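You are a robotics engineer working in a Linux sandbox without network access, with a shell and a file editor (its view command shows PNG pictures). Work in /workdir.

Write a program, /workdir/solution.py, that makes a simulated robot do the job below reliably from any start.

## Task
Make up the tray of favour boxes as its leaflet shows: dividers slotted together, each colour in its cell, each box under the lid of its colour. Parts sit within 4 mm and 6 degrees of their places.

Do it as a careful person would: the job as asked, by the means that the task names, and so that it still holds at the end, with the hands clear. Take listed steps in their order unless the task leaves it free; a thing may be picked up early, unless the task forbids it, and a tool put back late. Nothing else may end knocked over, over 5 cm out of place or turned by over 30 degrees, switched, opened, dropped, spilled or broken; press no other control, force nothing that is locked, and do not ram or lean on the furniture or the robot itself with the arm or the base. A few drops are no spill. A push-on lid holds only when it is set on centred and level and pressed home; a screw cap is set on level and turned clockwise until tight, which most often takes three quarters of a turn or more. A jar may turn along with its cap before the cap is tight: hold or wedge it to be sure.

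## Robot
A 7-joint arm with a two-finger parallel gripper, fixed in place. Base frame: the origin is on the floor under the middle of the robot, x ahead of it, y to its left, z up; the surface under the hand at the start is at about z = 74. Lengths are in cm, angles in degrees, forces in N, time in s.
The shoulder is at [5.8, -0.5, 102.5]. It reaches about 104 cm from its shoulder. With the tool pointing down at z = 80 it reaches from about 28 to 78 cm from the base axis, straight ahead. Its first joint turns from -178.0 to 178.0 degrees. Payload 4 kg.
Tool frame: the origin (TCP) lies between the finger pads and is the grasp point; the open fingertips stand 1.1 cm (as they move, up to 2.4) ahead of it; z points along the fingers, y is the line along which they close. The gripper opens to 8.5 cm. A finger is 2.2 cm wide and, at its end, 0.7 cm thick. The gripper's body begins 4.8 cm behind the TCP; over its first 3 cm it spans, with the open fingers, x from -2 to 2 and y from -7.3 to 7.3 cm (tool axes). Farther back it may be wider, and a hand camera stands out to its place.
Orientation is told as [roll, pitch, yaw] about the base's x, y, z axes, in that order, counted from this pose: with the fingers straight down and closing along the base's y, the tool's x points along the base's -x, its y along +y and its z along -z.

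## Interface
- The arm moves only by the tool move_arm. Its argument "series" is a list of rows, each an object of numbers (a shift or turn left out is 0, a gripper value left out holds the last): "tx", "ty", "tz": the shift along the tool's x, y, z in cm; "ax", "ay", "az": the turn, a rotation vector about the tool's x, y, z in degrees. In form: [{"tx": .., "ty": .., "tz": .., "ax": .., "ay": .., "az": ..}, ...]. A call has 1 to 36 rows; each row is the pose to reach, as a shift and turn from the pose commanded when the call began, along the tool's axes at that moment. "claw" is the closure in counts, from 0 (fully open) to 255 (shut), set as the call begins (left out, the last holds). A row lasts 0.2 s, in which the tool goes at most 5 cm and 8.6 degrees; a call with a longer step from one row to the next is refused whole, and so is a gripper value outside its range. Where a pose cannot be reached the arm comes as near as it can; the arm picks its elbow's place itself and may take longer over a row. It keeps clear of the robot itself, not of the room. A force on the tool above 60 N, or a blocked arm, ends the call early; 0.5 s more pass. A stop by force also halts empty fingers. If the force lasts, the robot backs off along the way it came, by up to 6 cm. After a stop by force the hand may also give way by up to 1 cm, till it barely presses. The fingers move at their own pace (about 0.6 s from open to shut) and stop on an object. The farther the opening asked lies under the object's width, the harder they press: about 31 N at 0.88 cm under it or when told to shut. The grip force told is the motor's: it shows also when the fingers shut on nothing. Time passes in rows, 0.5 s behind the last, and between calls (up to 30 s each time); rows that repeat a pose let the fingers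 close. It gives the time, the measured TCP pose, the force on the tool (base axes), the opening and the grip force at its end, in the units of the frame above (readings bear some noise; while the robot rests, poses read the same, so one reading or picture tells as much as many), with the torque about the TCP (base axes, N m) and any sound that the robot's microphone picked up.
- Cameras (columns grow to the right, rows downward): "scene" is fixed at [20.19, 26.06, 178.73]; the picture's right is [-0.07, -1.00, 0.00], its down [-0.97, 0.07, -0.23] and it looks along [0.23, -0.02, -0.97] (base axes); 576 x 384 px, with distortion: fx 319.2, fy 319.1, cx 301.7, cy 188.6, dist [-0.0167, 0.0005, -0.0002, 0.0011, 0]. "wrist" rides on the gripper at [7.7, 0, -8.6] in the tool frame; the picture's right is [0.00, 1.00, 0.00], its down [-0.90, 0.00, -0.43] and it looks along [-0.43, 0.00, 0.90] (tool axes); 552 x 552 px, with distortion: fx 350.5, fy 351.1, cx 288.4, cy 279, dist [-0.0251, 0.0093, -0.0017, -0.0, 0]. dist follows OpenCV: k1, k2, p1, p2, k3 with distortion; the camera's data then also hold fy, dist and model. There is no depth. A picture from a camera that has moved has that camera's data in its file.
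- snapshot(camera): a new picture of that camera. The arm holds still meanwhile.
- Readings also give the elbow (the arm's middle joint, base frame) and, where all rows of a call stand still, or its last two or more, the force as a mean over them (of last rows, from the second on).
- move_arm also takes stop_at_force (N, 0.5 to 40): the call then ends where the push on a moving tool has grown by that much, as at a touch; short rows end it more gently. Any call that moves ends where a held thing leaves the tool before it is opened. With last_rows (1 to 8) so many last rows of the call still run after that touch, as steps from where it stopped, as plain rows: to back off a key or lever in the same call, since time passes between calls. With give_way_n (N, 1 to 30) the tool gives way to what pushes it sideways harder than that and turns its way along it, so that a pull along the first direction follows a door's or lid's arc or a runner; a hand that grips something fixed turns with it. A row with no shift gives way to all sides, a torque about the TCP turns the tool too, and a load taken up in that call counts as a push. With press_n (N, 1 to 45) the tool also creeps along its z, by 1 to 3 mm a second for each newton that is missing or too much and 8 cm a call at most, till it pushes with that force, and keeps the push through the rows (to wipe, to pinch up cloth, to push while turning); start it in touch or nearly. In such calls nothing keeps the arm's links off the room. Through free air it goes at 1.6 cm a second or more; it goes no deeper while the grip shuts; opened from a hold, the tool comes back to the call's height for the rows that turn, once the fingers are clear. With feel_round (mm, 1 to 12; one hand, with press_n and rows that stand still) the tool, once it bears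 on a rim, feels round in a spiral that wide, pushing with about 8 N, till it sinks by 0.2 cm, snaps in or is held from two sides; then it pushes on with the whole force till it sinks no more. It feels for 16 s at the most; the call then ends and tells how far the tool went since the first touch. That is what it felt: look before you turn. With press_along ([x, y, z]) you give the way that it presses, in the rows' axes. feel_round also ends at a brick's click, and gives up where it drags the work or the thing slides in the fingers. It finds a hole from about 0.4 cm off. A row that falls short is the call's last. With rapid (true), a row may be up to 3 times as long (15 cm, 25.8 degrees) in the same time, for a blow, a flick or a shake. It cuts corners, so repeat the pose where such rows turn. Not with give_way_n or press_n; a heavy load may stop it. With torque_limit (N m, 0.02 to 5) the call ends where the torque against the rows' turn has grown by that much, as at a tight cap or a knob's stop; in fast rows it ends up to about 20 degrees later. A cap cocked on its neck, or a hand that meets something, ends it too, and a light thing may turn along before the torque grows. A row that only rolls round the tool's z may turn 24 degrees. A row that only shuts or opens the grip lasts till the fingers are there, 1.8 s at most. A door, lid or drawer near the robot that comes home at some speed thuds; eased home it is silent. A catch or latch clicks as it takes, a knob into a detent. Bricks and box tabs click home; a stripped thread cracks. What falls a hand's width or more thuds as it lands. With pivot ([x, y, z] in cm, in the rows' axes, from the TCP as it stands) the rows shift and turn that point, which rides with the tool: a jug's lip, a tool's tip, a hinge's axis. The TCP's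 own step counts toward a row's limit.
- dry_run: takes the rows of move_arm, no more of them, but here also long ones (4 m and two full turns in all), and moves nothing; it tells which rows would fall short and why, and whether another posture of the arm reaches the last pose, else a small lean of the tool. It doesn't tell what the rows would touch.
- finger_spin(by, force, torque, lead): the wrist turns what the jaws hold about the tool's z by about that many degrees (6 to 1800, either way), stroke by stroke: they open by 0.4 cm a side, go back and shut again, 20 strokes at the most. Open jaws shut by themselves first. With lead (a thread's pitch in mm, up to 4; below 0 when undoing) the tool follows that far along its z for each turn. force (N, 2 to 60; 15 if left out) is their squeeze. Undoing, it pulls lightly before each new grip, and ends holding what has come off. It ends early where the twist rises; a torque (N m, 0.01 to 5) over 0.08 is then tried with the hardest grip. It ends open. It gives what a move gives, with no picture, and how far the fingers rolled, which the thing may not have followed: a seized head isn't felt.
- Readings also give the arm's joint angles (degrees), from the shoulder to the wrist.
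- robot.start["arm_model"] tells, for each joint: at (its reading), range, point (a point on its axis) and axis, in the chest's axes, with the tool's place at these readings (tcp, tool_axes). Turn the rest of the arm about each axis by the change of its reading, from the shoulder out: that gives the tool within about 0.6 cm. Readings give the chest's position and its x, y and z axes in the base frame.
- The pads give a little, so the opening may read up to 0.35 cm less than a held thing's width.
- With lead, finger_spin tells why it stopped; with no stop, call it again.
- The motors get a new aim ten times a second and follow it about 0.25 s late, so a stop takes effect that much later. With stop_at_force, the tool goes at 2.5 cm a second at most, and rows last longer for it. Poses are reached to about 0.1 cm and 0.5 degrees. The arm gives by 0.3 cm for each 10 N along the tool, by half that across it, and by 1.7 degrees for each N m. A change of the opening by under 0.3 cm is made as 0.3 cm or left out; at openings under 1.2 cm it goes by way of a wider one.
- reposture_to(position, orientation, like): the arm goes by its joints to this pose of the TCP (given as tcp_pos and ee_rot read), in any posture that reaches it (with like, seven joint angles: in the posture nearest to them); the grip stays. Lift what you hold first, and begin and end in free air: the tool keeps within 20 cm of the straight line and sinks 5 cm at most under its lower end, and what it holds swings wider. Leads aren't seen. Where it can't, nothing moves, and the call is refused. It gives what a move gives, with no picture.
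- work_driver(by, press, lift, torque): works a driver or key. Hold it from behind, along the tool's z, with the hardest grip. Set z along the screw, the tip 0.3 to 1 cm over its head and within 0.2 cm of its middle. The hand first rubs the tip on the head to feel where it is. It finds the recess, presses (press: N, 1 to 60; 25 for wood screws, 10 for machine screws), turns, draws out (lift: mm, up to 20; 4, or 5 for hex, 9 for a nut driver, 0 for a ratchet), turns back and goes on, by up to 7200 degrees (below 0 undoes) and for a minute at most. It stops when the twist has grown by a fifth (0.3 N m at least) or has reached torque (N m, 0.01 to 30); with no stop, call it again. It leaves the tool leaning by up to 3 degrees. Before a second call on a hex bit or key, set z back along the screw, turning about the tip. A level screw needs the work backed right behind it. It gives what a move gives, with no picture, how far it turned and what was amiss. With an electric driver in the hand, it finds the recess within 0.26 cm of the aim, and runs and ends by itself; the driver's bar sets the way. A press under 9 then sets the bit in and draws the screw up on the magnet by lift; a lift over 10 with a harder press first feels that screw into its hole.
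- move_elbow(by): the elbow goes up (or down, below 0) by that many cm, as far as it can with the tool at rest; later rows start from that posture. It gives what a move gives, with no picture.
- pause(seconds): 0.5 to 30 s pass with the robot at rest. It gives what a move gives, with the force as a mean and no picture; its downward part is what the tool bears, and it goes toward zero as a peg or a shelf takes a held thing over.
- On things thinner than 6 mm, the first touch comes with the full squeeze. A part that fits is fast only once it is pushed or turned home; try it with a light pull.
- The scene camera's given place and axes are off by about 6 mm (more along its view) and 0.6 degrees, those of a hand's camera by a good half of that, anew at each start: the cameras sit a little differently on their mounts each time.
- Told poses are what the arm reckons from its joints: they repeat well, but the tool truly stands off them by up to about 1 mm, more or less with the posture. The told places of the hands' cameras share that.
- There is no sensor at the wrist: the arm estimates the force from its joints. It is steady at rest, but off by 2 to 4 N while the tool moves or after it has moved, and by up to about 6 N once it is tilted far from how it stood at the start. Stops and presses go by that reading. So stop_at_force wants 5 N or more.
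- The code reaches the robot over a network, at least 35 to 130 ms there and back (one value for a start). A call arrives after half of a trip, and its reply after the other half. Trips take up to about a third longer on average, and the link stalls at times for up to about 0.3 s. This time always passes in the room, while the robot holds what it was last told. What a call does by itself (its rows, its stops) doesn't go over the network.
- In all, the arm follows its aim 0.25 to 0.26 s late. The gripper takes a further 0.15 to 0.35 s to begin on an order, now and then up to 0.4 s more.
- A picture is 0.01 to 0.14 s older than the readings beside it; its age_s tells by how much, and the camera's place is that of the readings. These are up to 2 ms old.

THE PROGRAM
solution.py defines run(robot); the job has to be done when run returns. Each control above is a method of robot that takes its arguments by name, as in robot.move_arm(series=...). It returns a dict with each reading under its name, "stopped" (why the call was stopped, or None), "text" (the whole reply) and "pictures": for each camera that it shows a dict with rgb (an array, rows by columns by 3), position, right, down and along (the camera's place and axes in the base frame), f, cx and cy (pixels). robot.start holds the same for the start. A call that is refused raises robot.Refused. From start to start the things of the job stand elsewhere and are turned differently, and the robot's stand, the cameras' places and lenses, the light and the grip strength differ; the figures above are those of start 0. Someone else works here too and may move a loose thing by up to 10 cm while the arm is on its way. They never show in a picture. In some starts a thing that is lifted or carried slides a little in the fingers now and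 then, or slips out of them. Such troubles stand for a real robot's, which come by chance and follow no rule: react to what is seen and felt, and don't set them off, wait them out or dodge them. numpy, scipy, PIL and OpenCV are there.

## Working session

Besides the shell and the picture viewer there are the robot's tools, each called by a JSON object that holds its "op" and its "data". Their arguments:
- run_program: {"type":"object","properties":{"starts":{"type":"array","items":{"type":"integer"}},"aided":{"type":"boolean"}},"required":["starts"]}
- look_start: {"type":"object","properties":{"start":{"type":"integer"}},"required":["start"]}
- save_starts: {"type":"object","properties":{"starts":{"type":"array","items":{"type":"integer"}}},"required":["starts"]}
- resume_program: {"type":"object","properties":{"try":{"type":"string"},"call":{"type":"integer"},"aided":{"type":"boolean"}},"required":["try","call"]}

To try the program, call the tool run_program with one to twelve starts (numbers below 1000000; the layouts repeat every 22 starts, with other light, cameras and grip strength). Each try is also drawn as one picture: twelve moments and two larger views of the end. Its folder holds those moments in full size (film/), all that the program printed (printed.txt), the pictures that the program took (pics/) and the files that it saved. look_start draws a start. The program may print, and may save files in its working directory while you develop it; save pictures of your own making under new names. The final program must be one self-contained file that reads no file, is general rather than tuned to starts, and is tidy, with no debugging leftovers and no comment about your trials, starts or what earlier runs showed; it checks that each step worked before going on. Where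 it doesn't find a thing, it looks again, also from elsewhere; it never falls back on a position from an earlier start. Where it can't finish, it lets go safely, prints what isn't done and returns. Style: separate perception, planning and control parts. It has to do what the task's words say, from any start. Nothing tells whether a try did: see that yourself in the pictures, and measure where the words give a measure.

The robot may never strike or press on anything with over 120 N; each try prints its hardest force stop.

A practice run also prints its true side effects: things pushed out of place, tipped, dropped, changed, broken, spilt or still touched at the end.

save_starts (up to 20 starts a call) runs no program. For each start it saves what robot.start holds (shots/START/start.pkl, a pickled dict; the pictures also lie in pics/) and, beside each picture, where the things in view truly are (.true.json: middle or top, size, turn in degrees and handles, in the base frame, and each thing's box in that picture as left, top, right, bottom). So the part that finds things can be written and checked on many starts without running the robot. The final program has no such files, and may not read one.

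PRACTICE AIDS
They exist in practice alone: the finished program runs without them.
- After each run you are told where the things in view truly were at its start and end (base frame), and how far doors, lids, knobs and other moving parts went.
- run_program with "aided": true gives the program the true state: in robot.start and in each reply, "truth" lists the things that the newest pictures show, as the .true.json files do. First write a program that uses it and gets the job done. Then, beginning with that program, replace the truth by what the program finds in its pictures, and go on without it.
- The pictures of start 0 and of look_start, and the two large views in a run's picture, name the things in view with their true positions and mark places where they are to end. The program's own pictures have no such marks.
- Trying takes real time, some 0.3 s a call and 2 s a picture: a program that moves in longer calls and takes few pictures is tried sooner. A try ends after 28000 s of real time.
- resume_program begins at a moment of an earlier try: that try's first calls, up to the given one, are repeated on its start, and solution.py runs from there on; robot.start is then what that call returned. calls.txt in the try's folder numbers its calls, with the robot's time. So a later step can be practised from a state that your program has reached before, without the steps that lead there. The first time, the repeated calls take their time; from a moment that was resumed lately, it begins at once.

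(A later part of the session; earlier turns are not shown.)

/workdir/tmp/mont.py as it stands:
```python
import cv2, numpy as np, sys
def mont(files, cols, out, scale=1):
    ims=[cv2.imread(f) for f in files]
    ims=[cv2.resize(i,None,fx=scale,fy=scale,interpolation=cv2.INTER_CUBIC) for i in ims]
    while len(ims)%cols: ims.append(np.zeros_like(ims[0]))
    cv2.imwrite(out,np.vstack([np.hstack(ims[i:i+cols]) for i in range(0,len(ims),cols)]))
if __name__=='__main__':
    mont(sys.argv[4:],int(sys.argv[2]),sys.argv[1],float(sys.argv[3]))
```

{"op": "run_program", "data": {"starts": [0], "aided": true}}

```text
start 0: the program ran to its end; ended at 44 s after 41 calls; force stops 0; side effects: none; picture: runs/004_start0/film.png
truly, at the start (base frame, cm): brown favour tray middle [43.8, 16.0, 75.2], turned -89.0 degrees; long slotted divider middle [58.7, 36.3, 76.1], turned -51.0 degrees; short slotted divider middle [52.8, 31.6, 76.1], turned -51.0 degrees; short slotted divider middle [55.7, 33.9, 76.1], turned -51.0 degrees; red favour box middle [37.0, 47.0, 76.0], turned -143.0 degrees; red favour box lid middle [64.5, 14.9, 74.8], turned 138.0 degrees; yellow favour box middle [28.5, 24.1, 76.0], turned -9.0 degrees; yellow favour box lid middle [53.2, -3.4, 74.8], turned -154.0 degrees; green favour box middle [35.4, 28.2, 76.0], turned -57.0 degrees; green favour box lid middle [80.3, 7.0, 74.8], turned -65.0 degrees; pink favour box middle [26.7, 46.6, 76.0], turned 73.0 degrees; pink favour box lid middle [77.7, 21.9, 74.8], turned 109.0 degrees; blue favour box middle [20.0, 37.5, 76.0], turned -96.0 degrees; blue favour box lid middle [77.4, -9.1, 74.8], turned -86.0 degrees; white favour box middle [45.3, 41.9, 76.0], turned -170.0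 degrees; white favour box lid middle [59.9, 2.3, 74.8], turned -36.0 degrees
truly, at the end (base frame, cm): brown favour tray middle [43.8, 16.0, 75.2], turned -89.0 degrees; long slotted divider middle [58.7, 36.3, 76.1], turned -51.0 degrees; short slotted divider middle [52.8, 31.6, 76.1], turned -51.0 degrees; short slotted divider middle [55.7, 33.9, 76.1], turned -51.0 degrees; red favour box middle [37.0, 47.0, 76.0], turned -143.0 degrees; red favour box lid middle [64.5, 14.9, 74.8], turned 138.0 degrees; yellow favour box middle [28.5, 24.1, 76.0], turned -9.0 degrees; yellow favour box lid middle [53.2, -3.4, 74.8], turned -154.0 degrees; green favour box middle [35.4, 28.2, 76.0], turned -57.0 degrees; pink favour box middle [26.7, 46.6, 76.0], turned 73.0 degrees; pink favour box lid middle [77.7, 21.9, 74.8], turned 109.0 degrees; blue favour box middle [20.0, 37.5, 76.0], turned -96.0 degrees; blue favour box lid middle [77.4, -9.1, 74.8], turned -86.0 degrees; white favour box middle [45.3, 41.9, 76.0], turned -170.0 degrees; white favour box lid middle [59.9, 2.3, 74.8], turned -36.0 degrees; divider rack middle [55.7, 33.9, 74.7], turned -51.0 degrees
.0 degrees; no clear posture reaches the last pose from here)', 'would fall short': 'row 1 (row 1: joint 4 at its end (1 is at the shoulder); short by 13.3 cm and 0.0 degrees; no clear posture reaches the last pose from here)', 'truth': [{'name': 'brown favour tray', 'centre': [43.8, 16.0, 75.2], 'size': [16.5, 11.1, 2.5], 'yaw': -89.0, 'tilt': 0, 'foot_top_z': [74.0, 76.5]}, {'name': 'long slotted divider', 'centre': [58.7, 36.3, 76.1], 'size': [15.8, 0.4, 2.2], 'yaw': -51.0, 'tilt': 0, 'foot_top_z': [75.0, 77.2]}, {'name': 'short slotted divider', 'centre': [52.8, 31.6, 76.1], 'size': [10.4, 0.4, 2.2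], 'yaw': -51.0, 'tilt': 0, 'foot_top_z': [75.0, 77.2]}, {'name': 'short slotted divider', 'centre': [55.7, 33.9, 76.1], 'size': [10.4, 0.4, 2.2], 'yaw': -51.0, 'tilt': 0, 'foot_top_z': [75.0, 77.2]}, {'name': 'red favour box', 'centre': [37.0, 47.0, 76.0], 'size': [4.8, 4.8, 4.0], 'yaw': -143.0, 'tilt': 0, 'foot_top_z': [74.0, 78.0]}, {'name': 'red favour box lid', 'centre': [64.5, 14.9, 74.8], 'size': [5.2, 5.2, 1.6], 'yaw': 138.0, 'tilt': 0, 'foot_top_z': [74.0, 75.6]}, {'name': 'yellow favour box', 'centre': [28.5, 24.1, 76.0], 'size': [4.8, 4.8, 4.0], 'yaw': -9.0, 'tilt': 0, 'foot_top_z': [74.0, 78.0]}, {'name': 'yellow favour box lid', 'centre': [53.2, -3.4, 74.8], 'size': [5.2, 5.2, 1.6], 'yaw': -154.0, 'tilt': 0, 'foot_top_z': [74.0, 75.6]}, {'name': 'green favour box', 'centre': [35.4, 28.2, 76.0], 'size': [4.8, 4.8, 4.0], 'yaw': -57.0, 'tilt': 0, 'foot_top_z': [74.0, 78.0]}, {'name': 'green favour box lid', 'centre': [80.3, 7.0, 74.8], 'size': [5.2, 5.2, 1.6], 'yaw': -65.0, 'tilt': 0, 'foot_top_z': [74.0, 75.6]}, {'name': 'pink favour box', 'centre': [26.7, 46.6, 76.0], 'size': [4.8, 4.8, 4.0], 'yaw': 73.0, 'tilt': 0, 'foot_top_z': [74.0, 78.0]}, {'name': 'pink favour box lid', 'centre': [77.7, 21.9, 74.8], 'size': [5.2, 5.2, 1.6], 'yaw': 109.0, 'tilt': 0, 'foot_top_z': [74.0, 75.6]}, {'name': 'blue favour box', 'centre': [20.0, 37.5, 76.0], 'size': [4.8, 4.8, 4.0], 'yaw': -96.0, 'tilt': 0, 'foot_top_z': [74.0, 78.0]}, {'name': 'blue favour box lid', 'centre': [77.4, -9.1, 74.8], 'size': [5.2, 5.2, 1.6], 'yaw': -86.0, 'tilt': 0, 'foot_top_z': [74.0, 75.6]}, {'name': 'white favour box', 'centre': [45.3, 41.9, 76.0], 'size': [4.8, 4.8, 4.0], 'yaw': -170.0, 'tilt': 0, 'foot_top_z': [74.0, 78.0]}, {'name': 'white favour box lid', 'centre': [59.9, 2.3, 74.8], 'size':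 [5.2, 5.2, 1.6], 'yaw': -36.0, 'tilt': 0, 'foot_top_z': [74.0, 75.6]}], 'pictures': {}}
```

```bash
cd /workdir; ls runs/004_start0 runs/004_start0/pics; cut -c1-220 runs/004_start0/printed.txt; head -8 runs/004_start0/calls.txt
```

```text
runs/004_start0:
calls.txt
film
film.png
pics
printed.txt
solution.py

runs/004_start0/pics:
000_scene.json
000_scene.png
000_wrist.json
000_wrist.png
003_wrist.json
003_wrist.png
006_wrist.json
006_wrist.png
008_wrist.json
008_wrist.png
010_wrist.json
010_wrist.png
013_wrist.json
013_wrist.png
016_wrist.json
016_wrist.png
019_wrist.json
019_wrist.png
021_wrist.json
021_wrist.png
025_wrist.json
025_wrist.png
028_wrist.json
028_wrist.png
031_wrist.json
031_wrist.png
033_wrist.json
033_wrist.png
038_wrist.json
038_wrist.png
047_wrist.json
047_wrist.png
go [ 50.  20. 100.] -> [49.96, 20.01, 100.02] [0.1, 0.0, 39.3] None [] 0.9
time_s: 1.8
tcp_pos: [49.96, 20.01, 100.02]
ee_rot: [0.1, 0.0, 39.3]
wrist_force: [-0.7, -0.3, -0.3]
ft_torque: [0.0, -0.09, 0.02]
grip_width: 8.51
gripper_force: 0.1
joint angles: [-9.7, 39.6, -63.5, 80.1, 35.1, 81.4, 166.0]
elbow: [31.79, -5.29, 135.31]
joints allow a turn about the tool's z of: [360.0, -30.0]
chest position: [0.01, -0.02, 102.48]
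chest axes: [[1.0, 0.0, 0.0], [0.0, 1.0, 0.0], [0.0, 0.0, 1.0]]
go [ 52.51  38.26 105.55] -> [52.53, 38.25, 105.62] [0.0, -25.0, 39.1] None [] 0.76
snap ['stopped', 'text', 'taken', 'truth', 'pictures'] 0.74
go [66.63 36.65 92.32] -> [66.6, 36.76, 92.47] [-0.1, -19.8, 39.3] None [] 1.03
snap ['stopped', 'text', 'taken', 'truth', 'pictures'] 0.79
go [54.63 51.65 94.32] -> [54.5, 51.72, 94.41] [-0.1, -19.8, 39.2] None [] 1.25
snap ['stopped', 'text', 'taken', 'truth', 'pictures'] 0.63
go [ 66.63  41.65 103.32] -> [66.63, 41.65, 103.41] [-0.1, -19.9, 39.1] None [] 1.3
snap ['stopped', 'text', 'taken', 'truth', 'pictures'] 0.58
go [ 57.63  52.65 103.32] -> [57.61, 52.66, 103.36] [-0.3, -19.8, 39.0] None [] 0.69
snap ['stopped', 'text', 'taken', 'truth', 'pictures'] 0.85
go [50. 25. 98.] -> [50.03, 25.07, 98.0] [0.1, 0.0, 39.1] None [] 1.72
go [52.54 31.34 84.53] -> [52.5, 31.4, 84.49] [0.0, -20.0, 39.1] None [] 0.62
snap ['stopped', 'text', 'taken', 'truth', 'pictures'] 0.69
go [55.   33.33 85.4 ] -> [55.02, 33.37, 85.35] [0.2, 0.3, 39.1] None [] 0.93
snap ['stopped', 'text', 'taken', 'truth', 'pictures'] 0.83
go [58.15 35.89 84.9 ] -> [57.3, 35.26, 85.04] [-0.1, 18.3, 39.0] None [] 1.7
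snap ['stopped', 'text', 'taken', 'truth', 'pictures'] 0.63
go [50. 25. 98.] -> [48.01, 23.42, 96.48] [4.3, -5.1, -0.4] None [] 1.85
go [55.13 34.6  85.4 ] -> [54.24, 33.78, 85.16] [6.8, -0.1, -51.1] None [] 1.41
snap ['stopped', 'text', 'taken', 'truth', 'pictures'] 0.78
go [50. 25. 98.] -> [48.03, 23.38, 96.61] [4.1, -5.2, -0.1] None [] 1.49
go [42.04 16.   86.2 ] -> [41.13, 15.28, 83.47] [4.1, -5.1, -0.2] None [] 1.06
snap ['stopped', 'text', 'taken', 'truth', 'pictures'] 0.62
go [35.36 28.2  83.6 ] -> [34.72, 27.77, 81.17] [4.2, -5.2, -0.4] None [] 0.88
snap ['stopped', 'text', 'taken', 'truth', 'pictures'] 0.68
go [64.46 14.9  82.6 ] -> [63.84, 14.31, 81.79] [4.5, -4.9, -0.2] None [] 1.49
snap ['stopped', 'text', 'taken', 'truth', 'pictures'] 0.58
0 8.51 0.0 33.5
50 6.84 0.1 34.6
100 5.24 0.0 35.8
105 4.92 0.0 37.1
110 4.92 0.0 37.8
150 3.51 0.1 39.0
200 1.84 0.1 40.1
230 0.87 0.0 41.1
240 0.44 0.0 42.6
255 0.0 24.6 43.8
{'stopped': None, 'text': 'would fall short: row 1 (row 1: joint 4 at its end (1 is at the shoulder); short by 13.3 cm and 0.0 degrees; no clear posture reaches the last pose from here)', 'would fall short': 'row 1 (row 
1 1.8 s move_arm
2 3.5 s move_arm
3 3.5 s snapshot
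4 5.8 s move_arm
5 5.9 s snapshot
6 7.6 s move_arm
7 7.7 s snapshot
8 10.0 s move_arm
```

```bash
cd /workdir; P=runs/004_start0/pics; python3 tmp/mont.py tmp/m1.png 2 1.6 $P/003_wrist.png $P/006_wrist.png $P/008_wrist.png $P/010_wrist.png;  python3 tmp/mont.py tmp/m2.png 3 1.1 $P/016_wrist.png $P/019_wrist.png $P/021_wrist.png $P/025_wrist.png $P/028_wrist.png $P/031_wrist.png $P/033_wrist.png $P/038_wrist.png $P/047_wrist.png
```

```text
(no output)
```

View /workdir/tmp/m1.png

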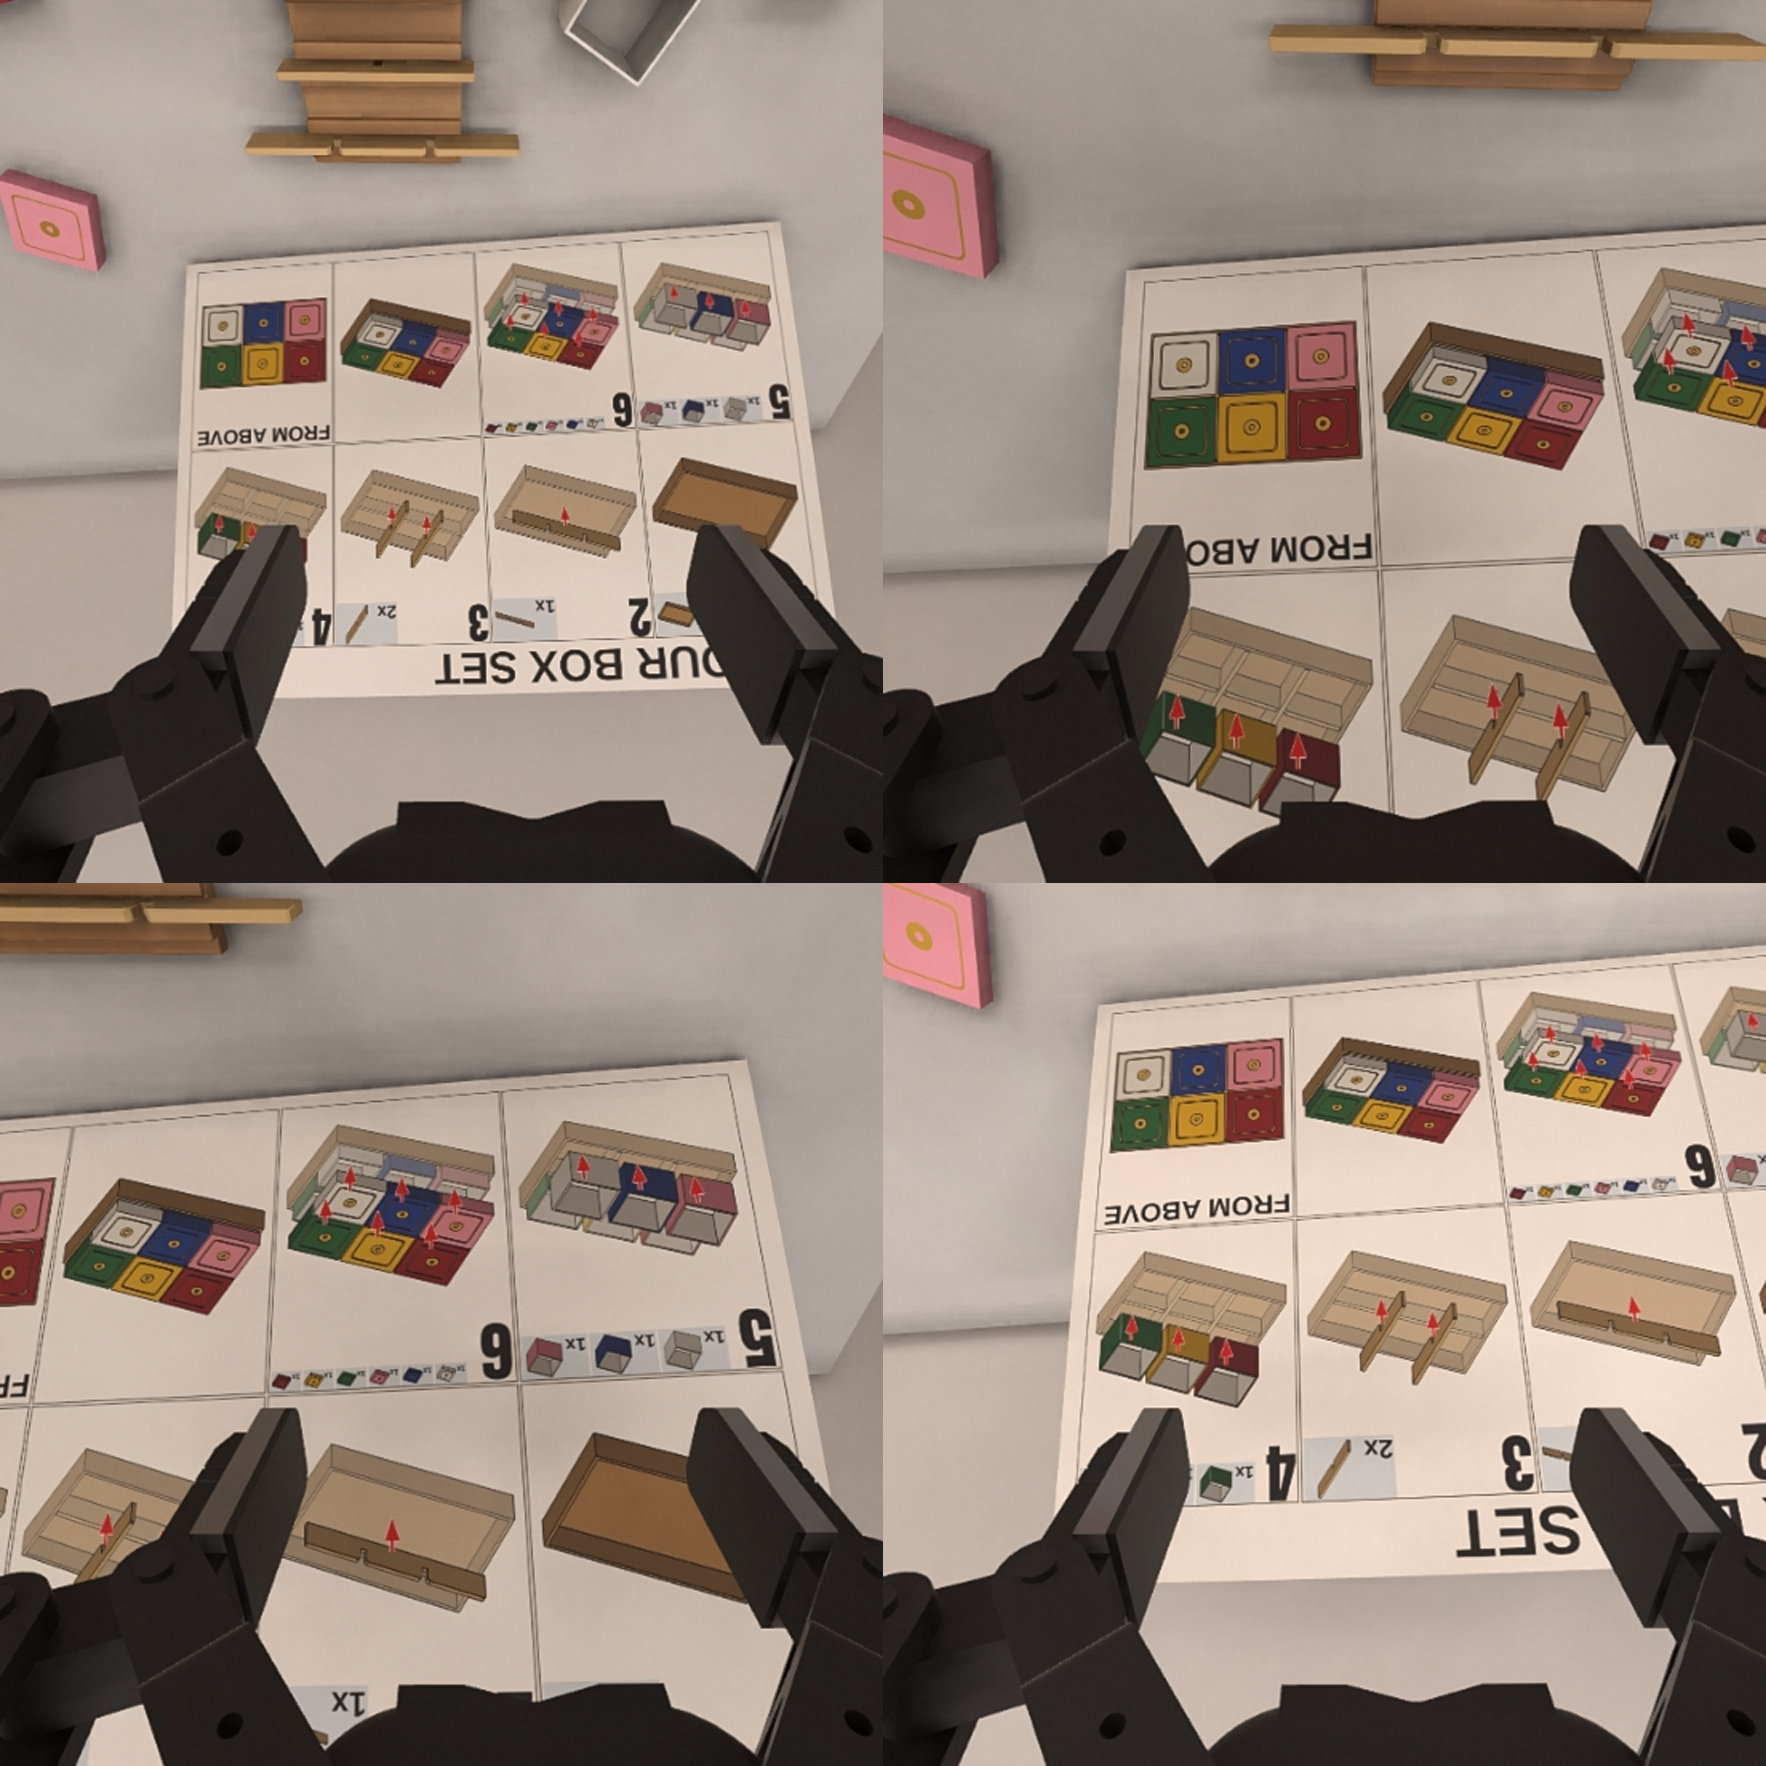

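View /workdir/tmp/m2.png

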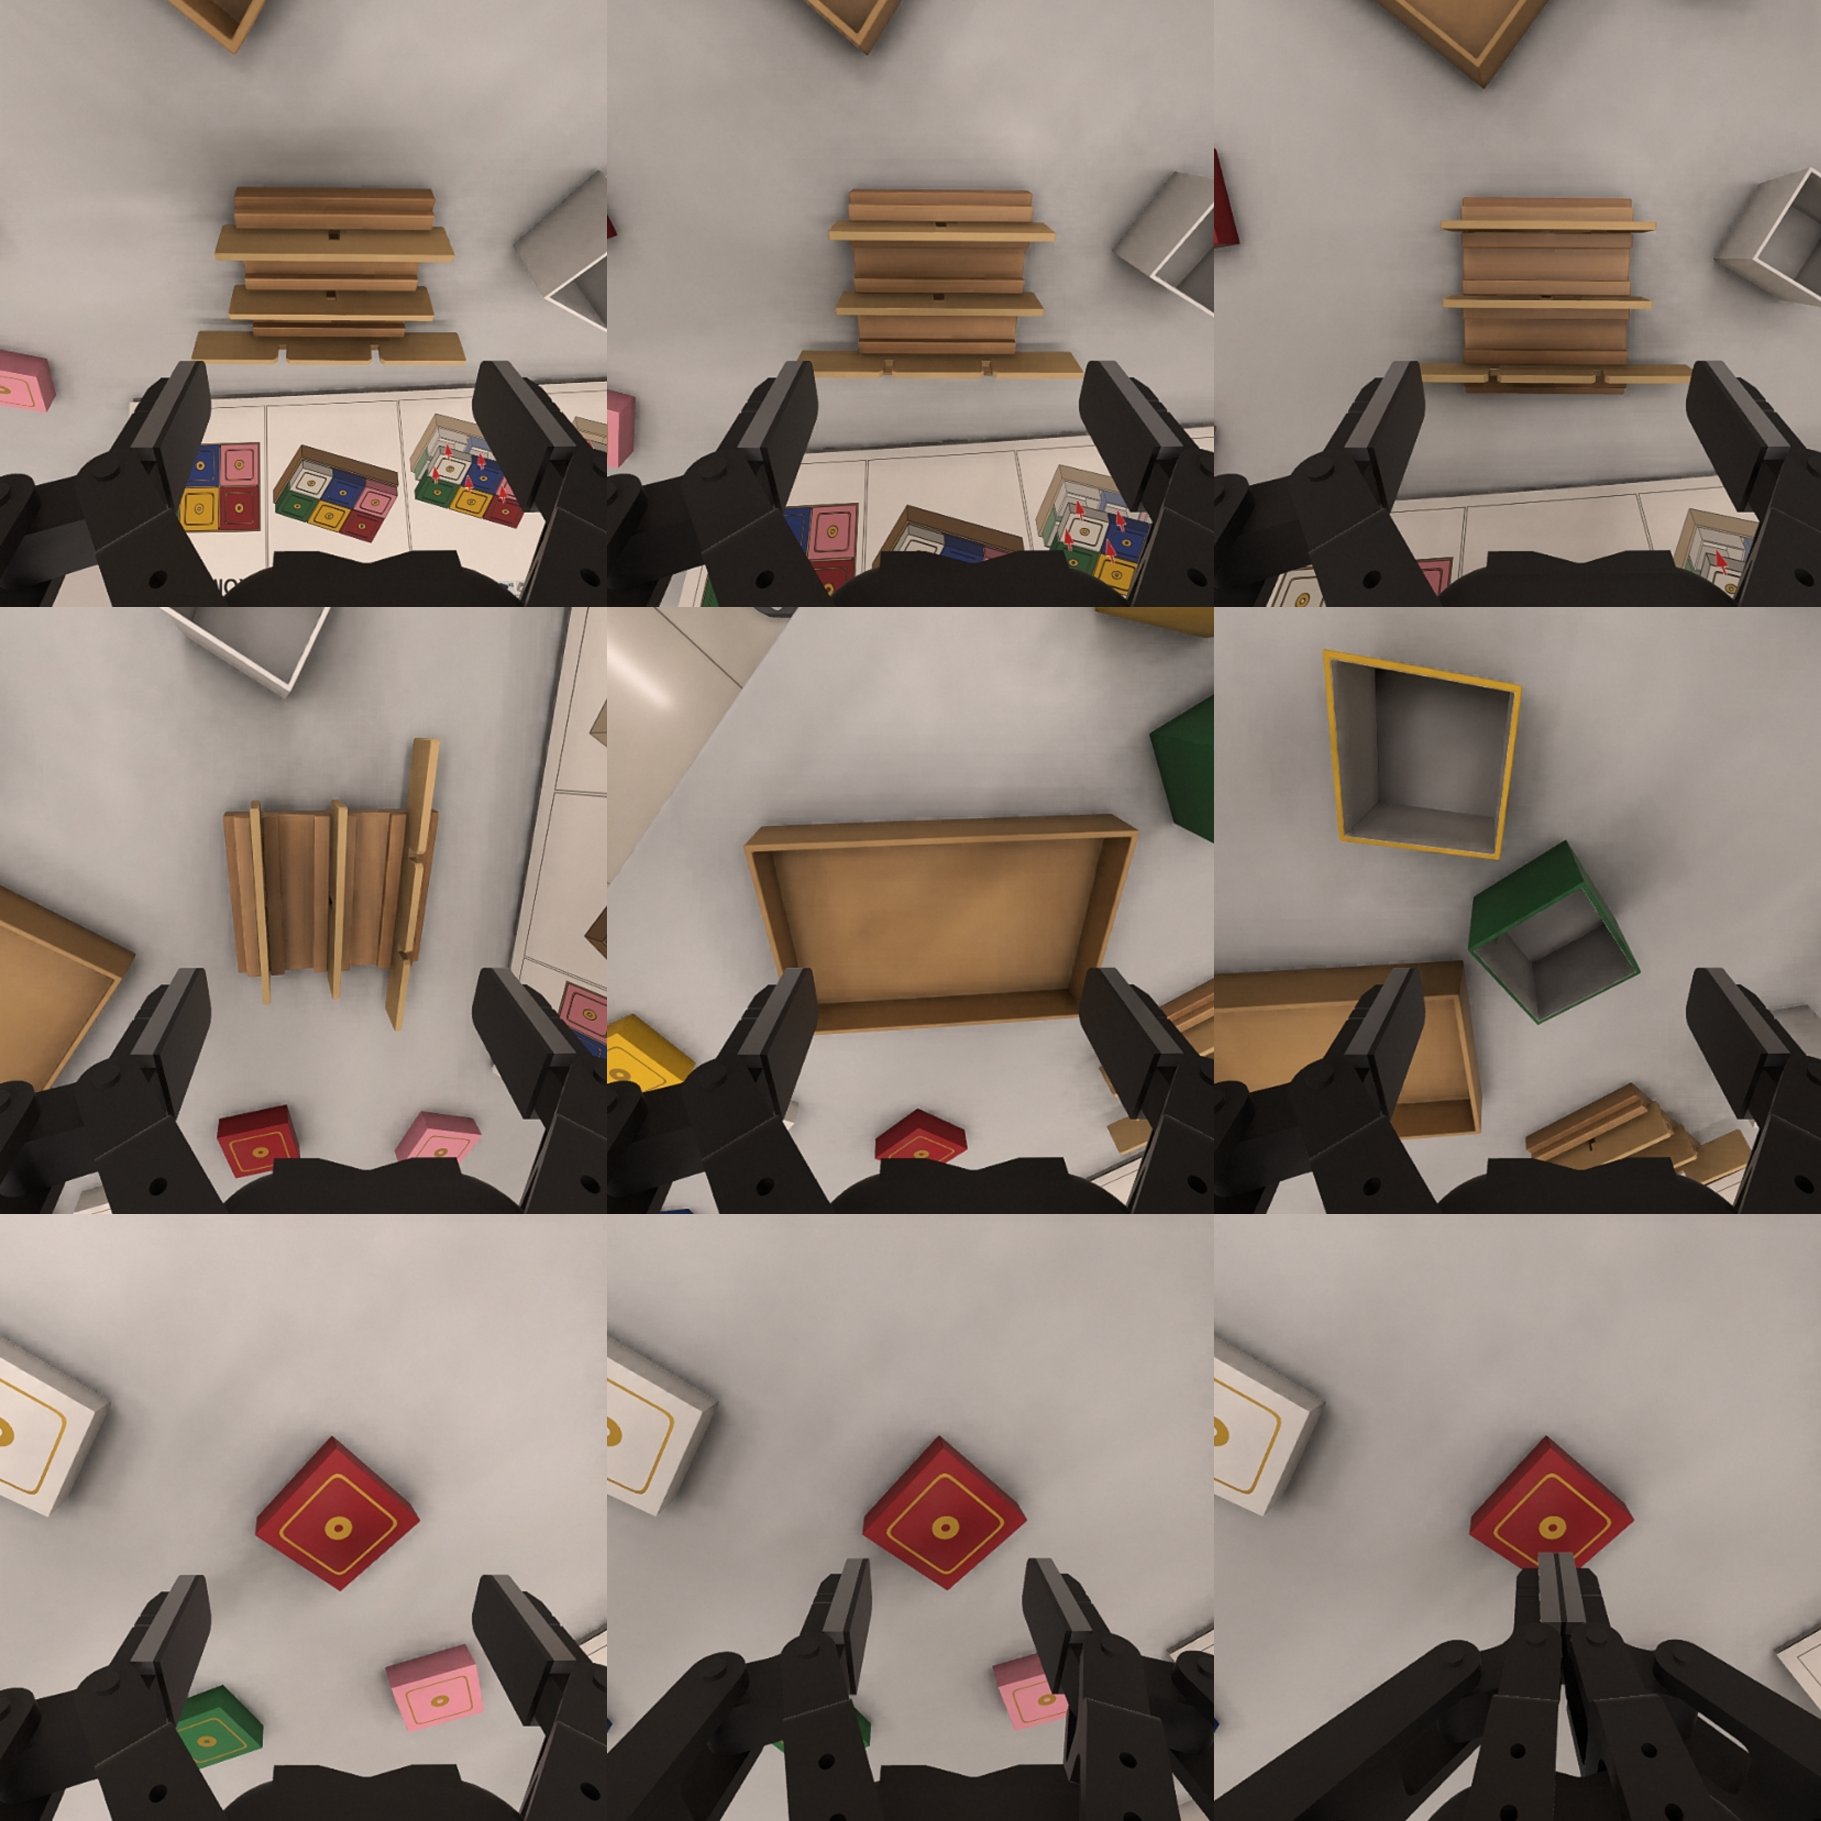

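```bash
cd /workdir; cat > tmp/crop.py <<'E'
import cv2, numpy as np, sys
# out scale  file x0 y0 w h ...
out=sys.argv[1]; sc=float(sys.argv[2]); a=sys.argv[3:]
ims=[]
for i in range(0,len(a),5):
    x,y,w,h=map(int,a[i+1:i+5]); im=cv2.imread(a[i])[y:y+h,x:x+w]
    ims.append(cv2.resize(im,None,fx=sc,fy=sc,interpolation=cv2.INTER_CUBIC))
H=max(i.shape[0] for i in ims)
cv2.imwrite(out,np.hstack([np.pad(i,((0,H-i.shape[0]),(0,4),(0,0))) for i in ims]))
E
P=runs/004_start0/pics; python3 tmp/crop.py tmp/m1.png 3.2 $P/016_wrist.png 170 160 260 190 $P/025_wrist.png 190 110 220 290
cat > tmp/kin.py <<'E'
import pickle, numpy as np
from scipy.spatial.transform import Rotation as Rot
def fk(m,q):
    R=np.eye(3); t=np.zeros(3); P=[];A=[]
    for a0,p,ax,qi in zip(m['at'],m['point'],m['axis'],q):
        p=np.array(p);ax=np.array(ax)/np.linalg.norm(ax)
        P.append(R@p+t);A.append(R@ax)
        Ri=Rot.from_rotvec(ax*np.radians(qi-a0)).as_matrix()
        t=t+R@(p-Ri@p); R=R@Ri
    return R@np.array(m['tcp'])+t, R@np.array(m['tool_axes']).T, np.array(P),np.array(A)
if __name__=='__main__':
    np.set_printoptions(precision=2,suppress=True)
    for s in (0,1):
        m=pickle.load(open(f'shots/{s}/start.pkl','rb'))['arm_model']
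        p,R,P,A=fk(m,np.zeros(7)); print(p,R,P,A,sep='\n')
    for s in range(12): print(pickle.load(open(f'shots/{s}/start.pkl','rb'))['joint angles'])
E
python3 tmp/kin.py
```

```text
[  5.98   0.14 104.47]
[[-1.  0. -0.]
 [-0. -1.  0.]
 [-0.  0.  1.]]
[[  6.     0.   -12.84]
 [  6.    -0.54   0.  ]
 [  5.99  -1.17  21.04]
 [  5.99  -0.54  42.08]
 [  5.99   0.1   62.92]
 [  5.99   0.12  73.52]
 [  5.99   0.13  90.26]]
[[ 0.  0.  1.]
 [-0.  1.  0.]
 [ 0.  0. -1.]
 [-0.  1.  0.]
 [ 0. -0. -1.]
 [-0.  1. -0.]
 [ 0. -0. -1.]]
[  6.01   0.14 104.46]
[[-1.  0.  0.]
 [-0. -1.  0.]
 [ 0.  0.  1.]]
[[  6.     0.   -12.84]
 [  6.    -0.54   0.  ]
 [  6.    -1.17  21.04]
 [  6.    -0.54  42.08]
 [  6.     0.1   62.92]
 [  6.     0.12  73.51]
 [  6.01   0.14  90.26]]
[[ 0.  0.  1.]
 [-0.  1.  0.]
 [-0.  0. -1.]
 [ 0.  1. -0.]
 [ 0. -0. -1.]
 [ 0.  1. -0.]
 [-0. -0. -1.]]
[-22.6, 37.2, -54.5, 82.2, 30.3, 76.1, 146.3]
[32.5, 14.1, -11.3, 94.8, 2.9, 71.4, 135.6]
[-27.0, 28.4, -52.1, 88.2, 22.9, 74.7, 152.1]
[65.9, 20.4, -0.2, 83.8, 0.1, 75.8, 113.8]
[7.4, 14.1, 41.8, 90.0, -9.5, 79.5, -144.8]
[-28.6, 36.0, -52.9, 81.7, 28.7, 76.4, 154.5]
[78.9, 15.7, -2.5, 91.5, 0.7, 72.8, 98.5]
[72.7, 20.4, -2.2, 90.6, 0.9, 69.0, 105.1]
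[-10.0, 15.9, -45.9, 96.5, 12.0, 72.6, 141.6]
[36.9, 24.2, -8.5, 80.6, 3.6, 75.5, 134.6]
[-23.1, 18.7, -51.2, 99.4, 15.5, 69.2, 147.8]
[-29.0, 35.5, -52.4, 81.1, 28.2, 77.0, 155.6]
```

View /workdir/tmp/m1.png

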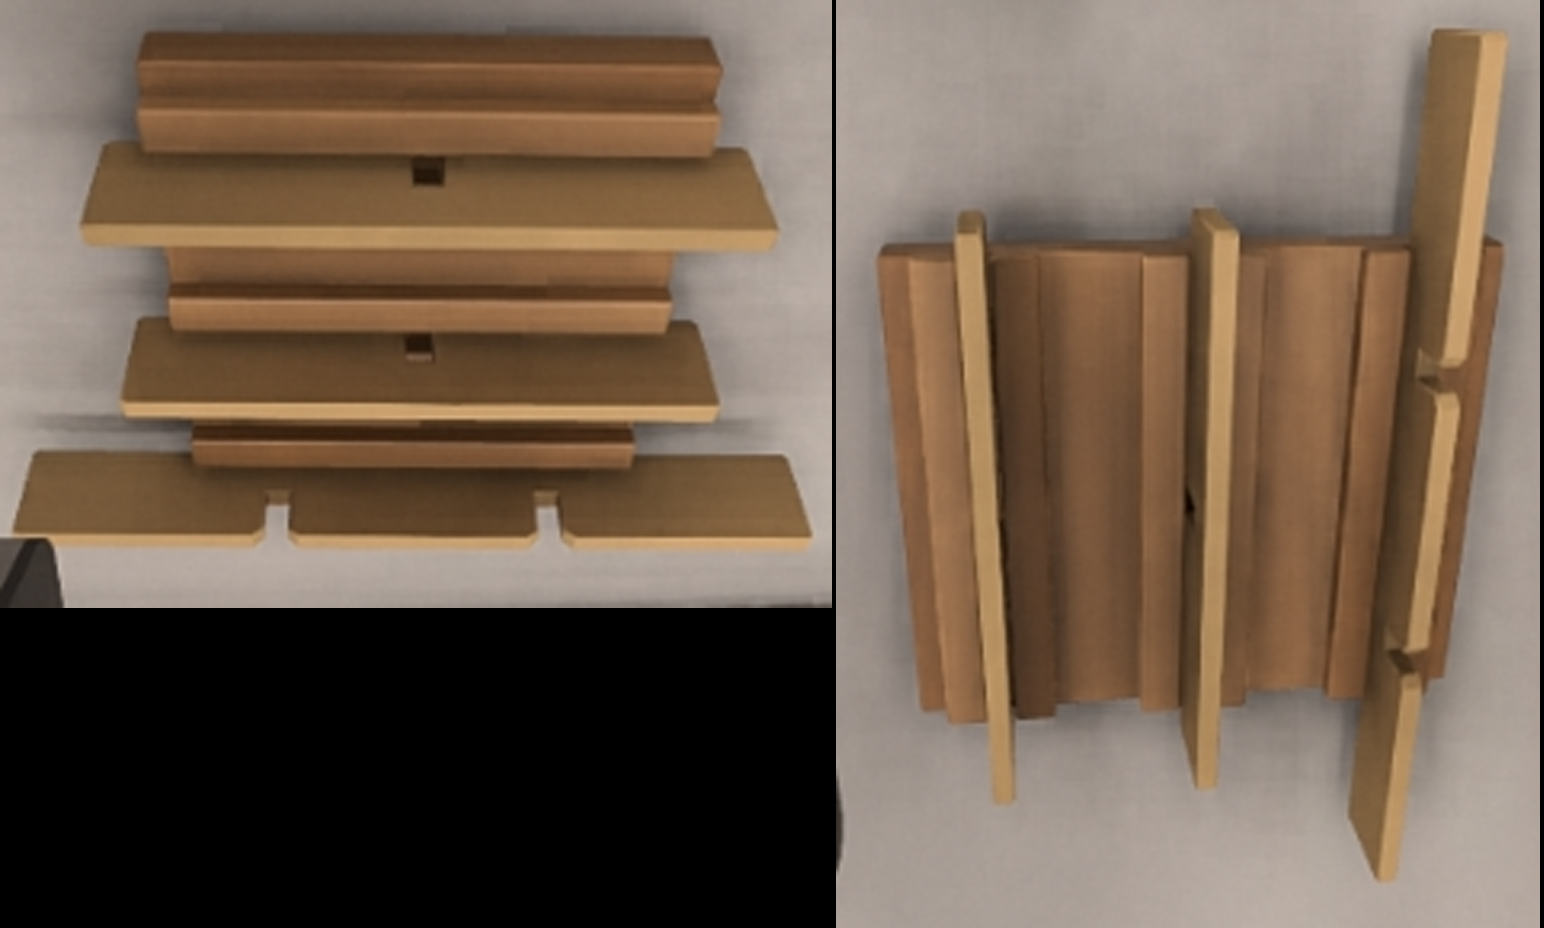

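View /workdir/runs/004_start0/film.png

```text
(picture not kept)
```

```bash
cd /workdir; cat > solution.py <<'E'
import numpy as np, time, cv2, pickle
from scipy.spatial.transform import Rotation as Rot
R0=np.diag([-1.,1,-1])
SH=np.array([6.,0])
def rot(rpy): return Rot.from_euler('xyz',rpy,degrees=True).as_matrix()@R0
def tool(yaw,pitch=0,roll=0): return Rot.from_euler('ZYX',[yaw,-pitch,roll],degrees=True).as_matrix()@R0
def az(p): return np.degrees(np.arctan2(p[1],p[0]-6))
LOG=[]
class Arm:
    def __init__(s,robot):
        s.r=robot; s.last=robot.start
    @property
    def p(s): return np.array(s.last['tcp_pos'],float)
    @property
    def R(s): return rot(s.last['ee_rot'])
    def rows(s,poses):
        out=[]
        for p,R in poses:
            d=s.R.T@(p-s.p); w=Rot.from_matrix(s.R.T@R).as_rotvec(degrees=True)
            out.append(dict(zip(('tx','ty','tz','ax','ay','az'),map(float,np.r_[d,w]))))
        return out
    def send(s,poses,**kw):
        s.last=s.r.move_arm(series=s.rows(poses),**kw); return s.last
    def err(s,p,R): return np.round(np.r_[s.p-p,Rot.from_matrix(s.R@R.T).as_rotvec(degrees=True)],2)
    def go(s,p,yaw,pitch=0,fix=0):
        p=np.array(p,float)
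        y0,p0,r0=Rot.from_matrix(s.R@R0).as_euler('ZYX',degrees=True)
        j7=s.last['joint angles'][6]
        rel0=y0-az(s.p); rel0+=360*round((j7-180-rel0)/360)
        rel1=(yaw-az(p))%360-360
        a=np.r_[s.p,rel0+az(s.p),-p0,r0]; b=np.r_[p,rel1+az(p),pitch,0]
        n=int(max(1,np.ceil(np.linalg.norm((b-a)[:3])/4),np.ceil(np.linalg.norm((b-a)[3:])/7.5)))
        ps=[(v[:3],tool(*v[3:])) for v in (a+(b-a)*k/n for k in range(1,n+1))]
        while ps:
            s.send(ps[:20]); ps=ps[20:]
        R=tool(yaw,pitch)
        print('go',np.round(p,1),yaw,s.err(p,R),s.last['stopped'],s.last['joint angles'])
        for i in range(fix):
            s.send([(p,R)]*2); print('   fix',s.err(p,R))
    def snap(s,tag):
        r=s.r.snapshot(camera='wrist')
        LOG.append((tag,{k:v for k,v in s.last.items() if k not in('pictures',)},r['pictures']['wrist'],r.get('truth')))
def look(a,target,dist,yaw,pitch=0,tag='',fix=0):
    R=tool(yaw,pitch)
    al=R@np.array([-.30,0,.954]); c=np.array(target)-dist*al
    p=c-R@np.array([7.7,0,-8.6])
    a.go(p,yaw,pitch,fix)
    a.snap(tag)
def find(r,n): return [t for t in r['truth'] if t['name']==n]
def run(robot):
    a=Arm(robot)
    T=robot.start
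    tray=find(T,'brown favour tray')[0]['centre']; A=az(tray)
    for azm in (0,30,60):
        a.go([6+55*np.cos(np.radians(azm)),55*np.sin(np.radians(azm)),108],azm-180,0); a.snap('survey')
    for rel in (-200,-270,-330,-110,-30):
        for d in (30,19):
            look(a,tray,d,A+rel,0,'tray',fix=3 if rel==-200 else 0)
    a.go(a.p+[0,0,10],A-90)
    rk=np.mean([t['centre'] for t in T['truth'] if 'divider' in t['name']],axis=0); A=az(rk)
    for rel,d in ((-90,26),(-85,19),(-30,19),(-135,22),(-270,19),(-320,21)):
        look(a,rk,d,A+rel,0,'rack')
    for n in ('white favour box','yellow favour box','white favour box lid','red favour box lid'):
        c=find(T,n)[0]['centre']; A=az(c)
        a.go(a.p+[0,0,6],A-270)
        for rel in (-270,-180,-90):
            look(a,c,17,A+rel,0,n,fix=1)
    for c in (100,200,255):
        a.last=robot.move_arm(series=[{}],claw=c); a.snap('claw')
    a.go([48,0,82],-180,0,fix=2)
    for dx in (0.02,0.05,0.1,-0.03,-0.05,0.2):
        p0=a.p; a.last=robot.move_arm(series=[{'tx':dx}]*2); print(dx,np.round(a.p-p0,2),a.last['ee_rot'],a.last['wrist_force'])
    a.last=robot.pause(seconds=1); print(a.last['text'])
    pickle.dump(LOG,open('log.pkl','wb'))
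E
```

```text
(no output)
```

{"op": "run_program", "data": {"starts": [0], "aided": true}}

```text
start 0: the program ran to its end; ended at 142 s after 106 calls; force stops 0; side effects: none; picture: runs/005_start0/film.png
truly, at the start (base frame, cm): brown favour tray middle [43.8, 16.0, 75.2], turned -89.0 degrees; long slotted divider middle [58.7, 36.3, 76.1], turned -51.0 degrees; short slotted divider middle [52.8, 31.6, 76.1], turned -51.0 degrees; short slotted divider middle [55.7, 33.9, 76.1], turned -51.0 degrees; red favour box middle [37.0, 47.0, 76.0], turned -143.0 degrees; red favour box lid middle [64.5, 14.9, 74.8], turned 138.0 degrees; yellow favour box middle [28.5, 24.1, 76.0], turned -9.0 degrees; yellow favour box lid middle [53.2, -3.4, 74.8], turned -154.0 degrees; green favour box middle [35.4, 28.2, 76.0], turned -57.0 degrees; green favour box lid middle [80.3, 7.0, 74.8], turned -65.0 degrees; pink favour box middle [26.7, 46.6, 76.0], turned 73.0 degrees; pink favour box lid middle [77.7, 21.9, 74.8], turned 109.0 degrees; blue favour box middle [20.0, 37.5, 76.0], turned -96.0 degrees; blue favour box lid middle [77.4, -9.1, 74.8], turned -86.0 degrees; white favour box middle [45.3, 41.9, 76.0], turned -170.0 degrees; white favour box lid middle [59.9, 2.3, 74.8], turned -36.0 degrees
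truly, at the end (base frame, cm): brown favour tray middle [43.8, 16.0, 75.2], turned -89.0 degrees; long slotted divider middle [58.7, 36.3, 76.1], turned -51.0 degrees; short slotted divider middle [52.8, 31.6, 76.1], turned -51.0 degrees; short slotted divider middle [55.7, 33.9, 76.1], turned -51.0 degrees; red favour box middle [37.0, 47.0, 76.0], turned -143.0 degrees; red favour box lid middle [64.5, 14.9, 74.8], turned 138.0 degrees; yellow favour box middle [28.5, 24.1, 76.0], turned -9.0 degrees; yellow favour box lid middle [60.3, -6.0, 74.8], turned -156.0 degrees; green favour box middle [35.4, 28.2, 76.0], turned -57.0 degrees; green favour box lid middle [80.3, 7.0, 74.8], turned -65.0 degrees; pink favour box middle [26.7, 46.6, 76.0], turned 73.0 degrees; pink favour box lid middle [77.7, 21.9, 74.8], turned 109.0 degrees; blue favour box middle [20.0, 37.5, 76.0], turned -96.0 degrees; blue favour box lid middle [77.4, -9.1, 74.8], turned -86.0 degrees; white favour box middle [45.3, 41.9, 76.0], turned -170.0 degrees; white favour box lid middle [59.9, 2.3, 74.8], turned -36.0 degrees
2 -0.27] None [25.7, 23.1, -27.2, 129.2, 20.7, 31.5, -22.1]
   fix [ 0.   -0.01 -0.02 -0.    0.14 -0.37]
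go [30.4 22.3 83.6] -43.03353543170424 [-0.06 -0.02 -0.03 -0.07  0.07  0.63] None [4.6, 34.1, -52.6, 123.7, 41.6, 42.1, 52.4]
   fix [-0.01  0.   -0.04 -0.15  0.14 -0.27]
go [30.4 22.3 89.6] -267.55657893559504 [ 0.02  0.04 -0.01 -0.3  -0.11 -0.04] None [44.9, 15.5, 2.9, 120.3, -0.7, 44.4, -129.3]
go [59.8  4.9 82.4] -267.55657893559504 [ 0.05 -0.05 -0.06  0.28  0.41  0.16] None [7.3, 44.2, 4.3, 83.6, -4.1, 52.6, -89.1]
   fix [-0.04  0.02 -0.05  0.11 -0.3   0.16]
go [57.3  2.2 82.4] -177.55657893559507 [ 0.05  0.07  0.   -0.3  -0.11 -0.14] None [-9.2, 43.2, -19.6, 89.5, 17.7, 50.3, -14.5]
   fix [-0.05 -0.06  0.03  0.21 -0.19 -0.24]
go [60.  -0.3 82.4] -87.55657893559506 [ 0.01 -0.   -0.01 -0.21  0.19  0.46] None [-23.2, 52.3, -43.2, 82.6, 38.6, 60.7, 64.7]
   fix [-0.    0.03  0.   -0.11  0.2  -0.14]
go [60.  -0.3 88.4] -255.7105426022116 [-0.07 -0.02  0.03  0.1   0.02  0.01] None [-2.0, 39.4, -2.6, 80.4, 1.8, 60.2, -76.6]
go [63.9 17.4 82.4] -255.7105426022116 [-0.01 -0.09 -0.15 -0.19 -0.05  0.01] None [16.4, 51.6, -0.5, 67.7, 0.7, 60.7, -92.7]
   fix [ 0.05  0.12  0.01 -0.17 -0.15  0.11]
go [62.  14.3 82.4] -165.7105426022116 [-0.01 -0.05 -0.09 -0.02  0.1   0.11] None [2.4, 50.9, -23.1, 74.0, 20.8, 59.3, -14.1]
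   fix [-0.01 -0.04  0.04 -0.02  0.1  -0.19]
go [65.1 12.4 82.4] -75.71054260221162 [ 0.02  0.06 -0.02  0.15 -0.17  0.01] None [-7.1, 58.9, -43.2, 66.7, 39.1, 68.1, 68.9]
   fix [-0.03 -0.07 -0.04  0.12  0.34  0.01]
go [48.  0. 82.] -180 [-0.02  0.1   0.07 -0.   -0.4  -0.2 ] None [-13.9, 34.5, -19.9, 109.5, 18.0, 38.7, -17.1]
   fix [ 0.02 -0.03 -0.06  0.    0.1  -0.  ]
   fix [ 0.02 -0.03 -0.06  0.    0.1  -0.  ]
0.02 [0. 0. 0.] [0.0, -0.1, 180.0] [-1.8, 0.4, 0.9]
0.05 [0. 0. 0.] [0.0, -0.1, 180.0] [-1.9, 0.5, 0.9]
0.1 [0.1  0.01 0.09] [0.0, -0.1, 180.0] [-1.5, -0.2, 0.3]
-0.03 [-0.01  0.   -0.01] [0.0, -0.1, 180.0] [-1.6, -0.3, 0.2]
-0.05 [ 0.01 -0.01  0.  ] [0.1, -0.1, 180.0] [-1.6, -0.3, 0.3]
0.2 [ 0.12 -0.01  0.02] [0.0, -0.1, 180.0] [-1.7, 0.5, 0.6]
time_s: 141.8
tcp_pos: [48.24, -0.04, 82.04]
ee_rot: [0.1, -0.1, 180.0]
wrist_force: [-1.7, 0.5, 0.5]
mean force: [-1.73, 0.52, 0.61]
ft_torque: [-0.19, -0.28, -0.19]
grip_width: 0.0
gripper_force: 23.3
joint angles: [-14.0, 35.0, -20.0, 108.4, 17.9, 39.8, -16.6]
elbow: [29.09, -6.4, 137.1]
chest position: [0.01, -0.02, 102.48]
chest axes: [[1.0, 0.0, 0.0], [0.0, 1.0, 0.0], [0.0, 0.0, 1.0]]
```

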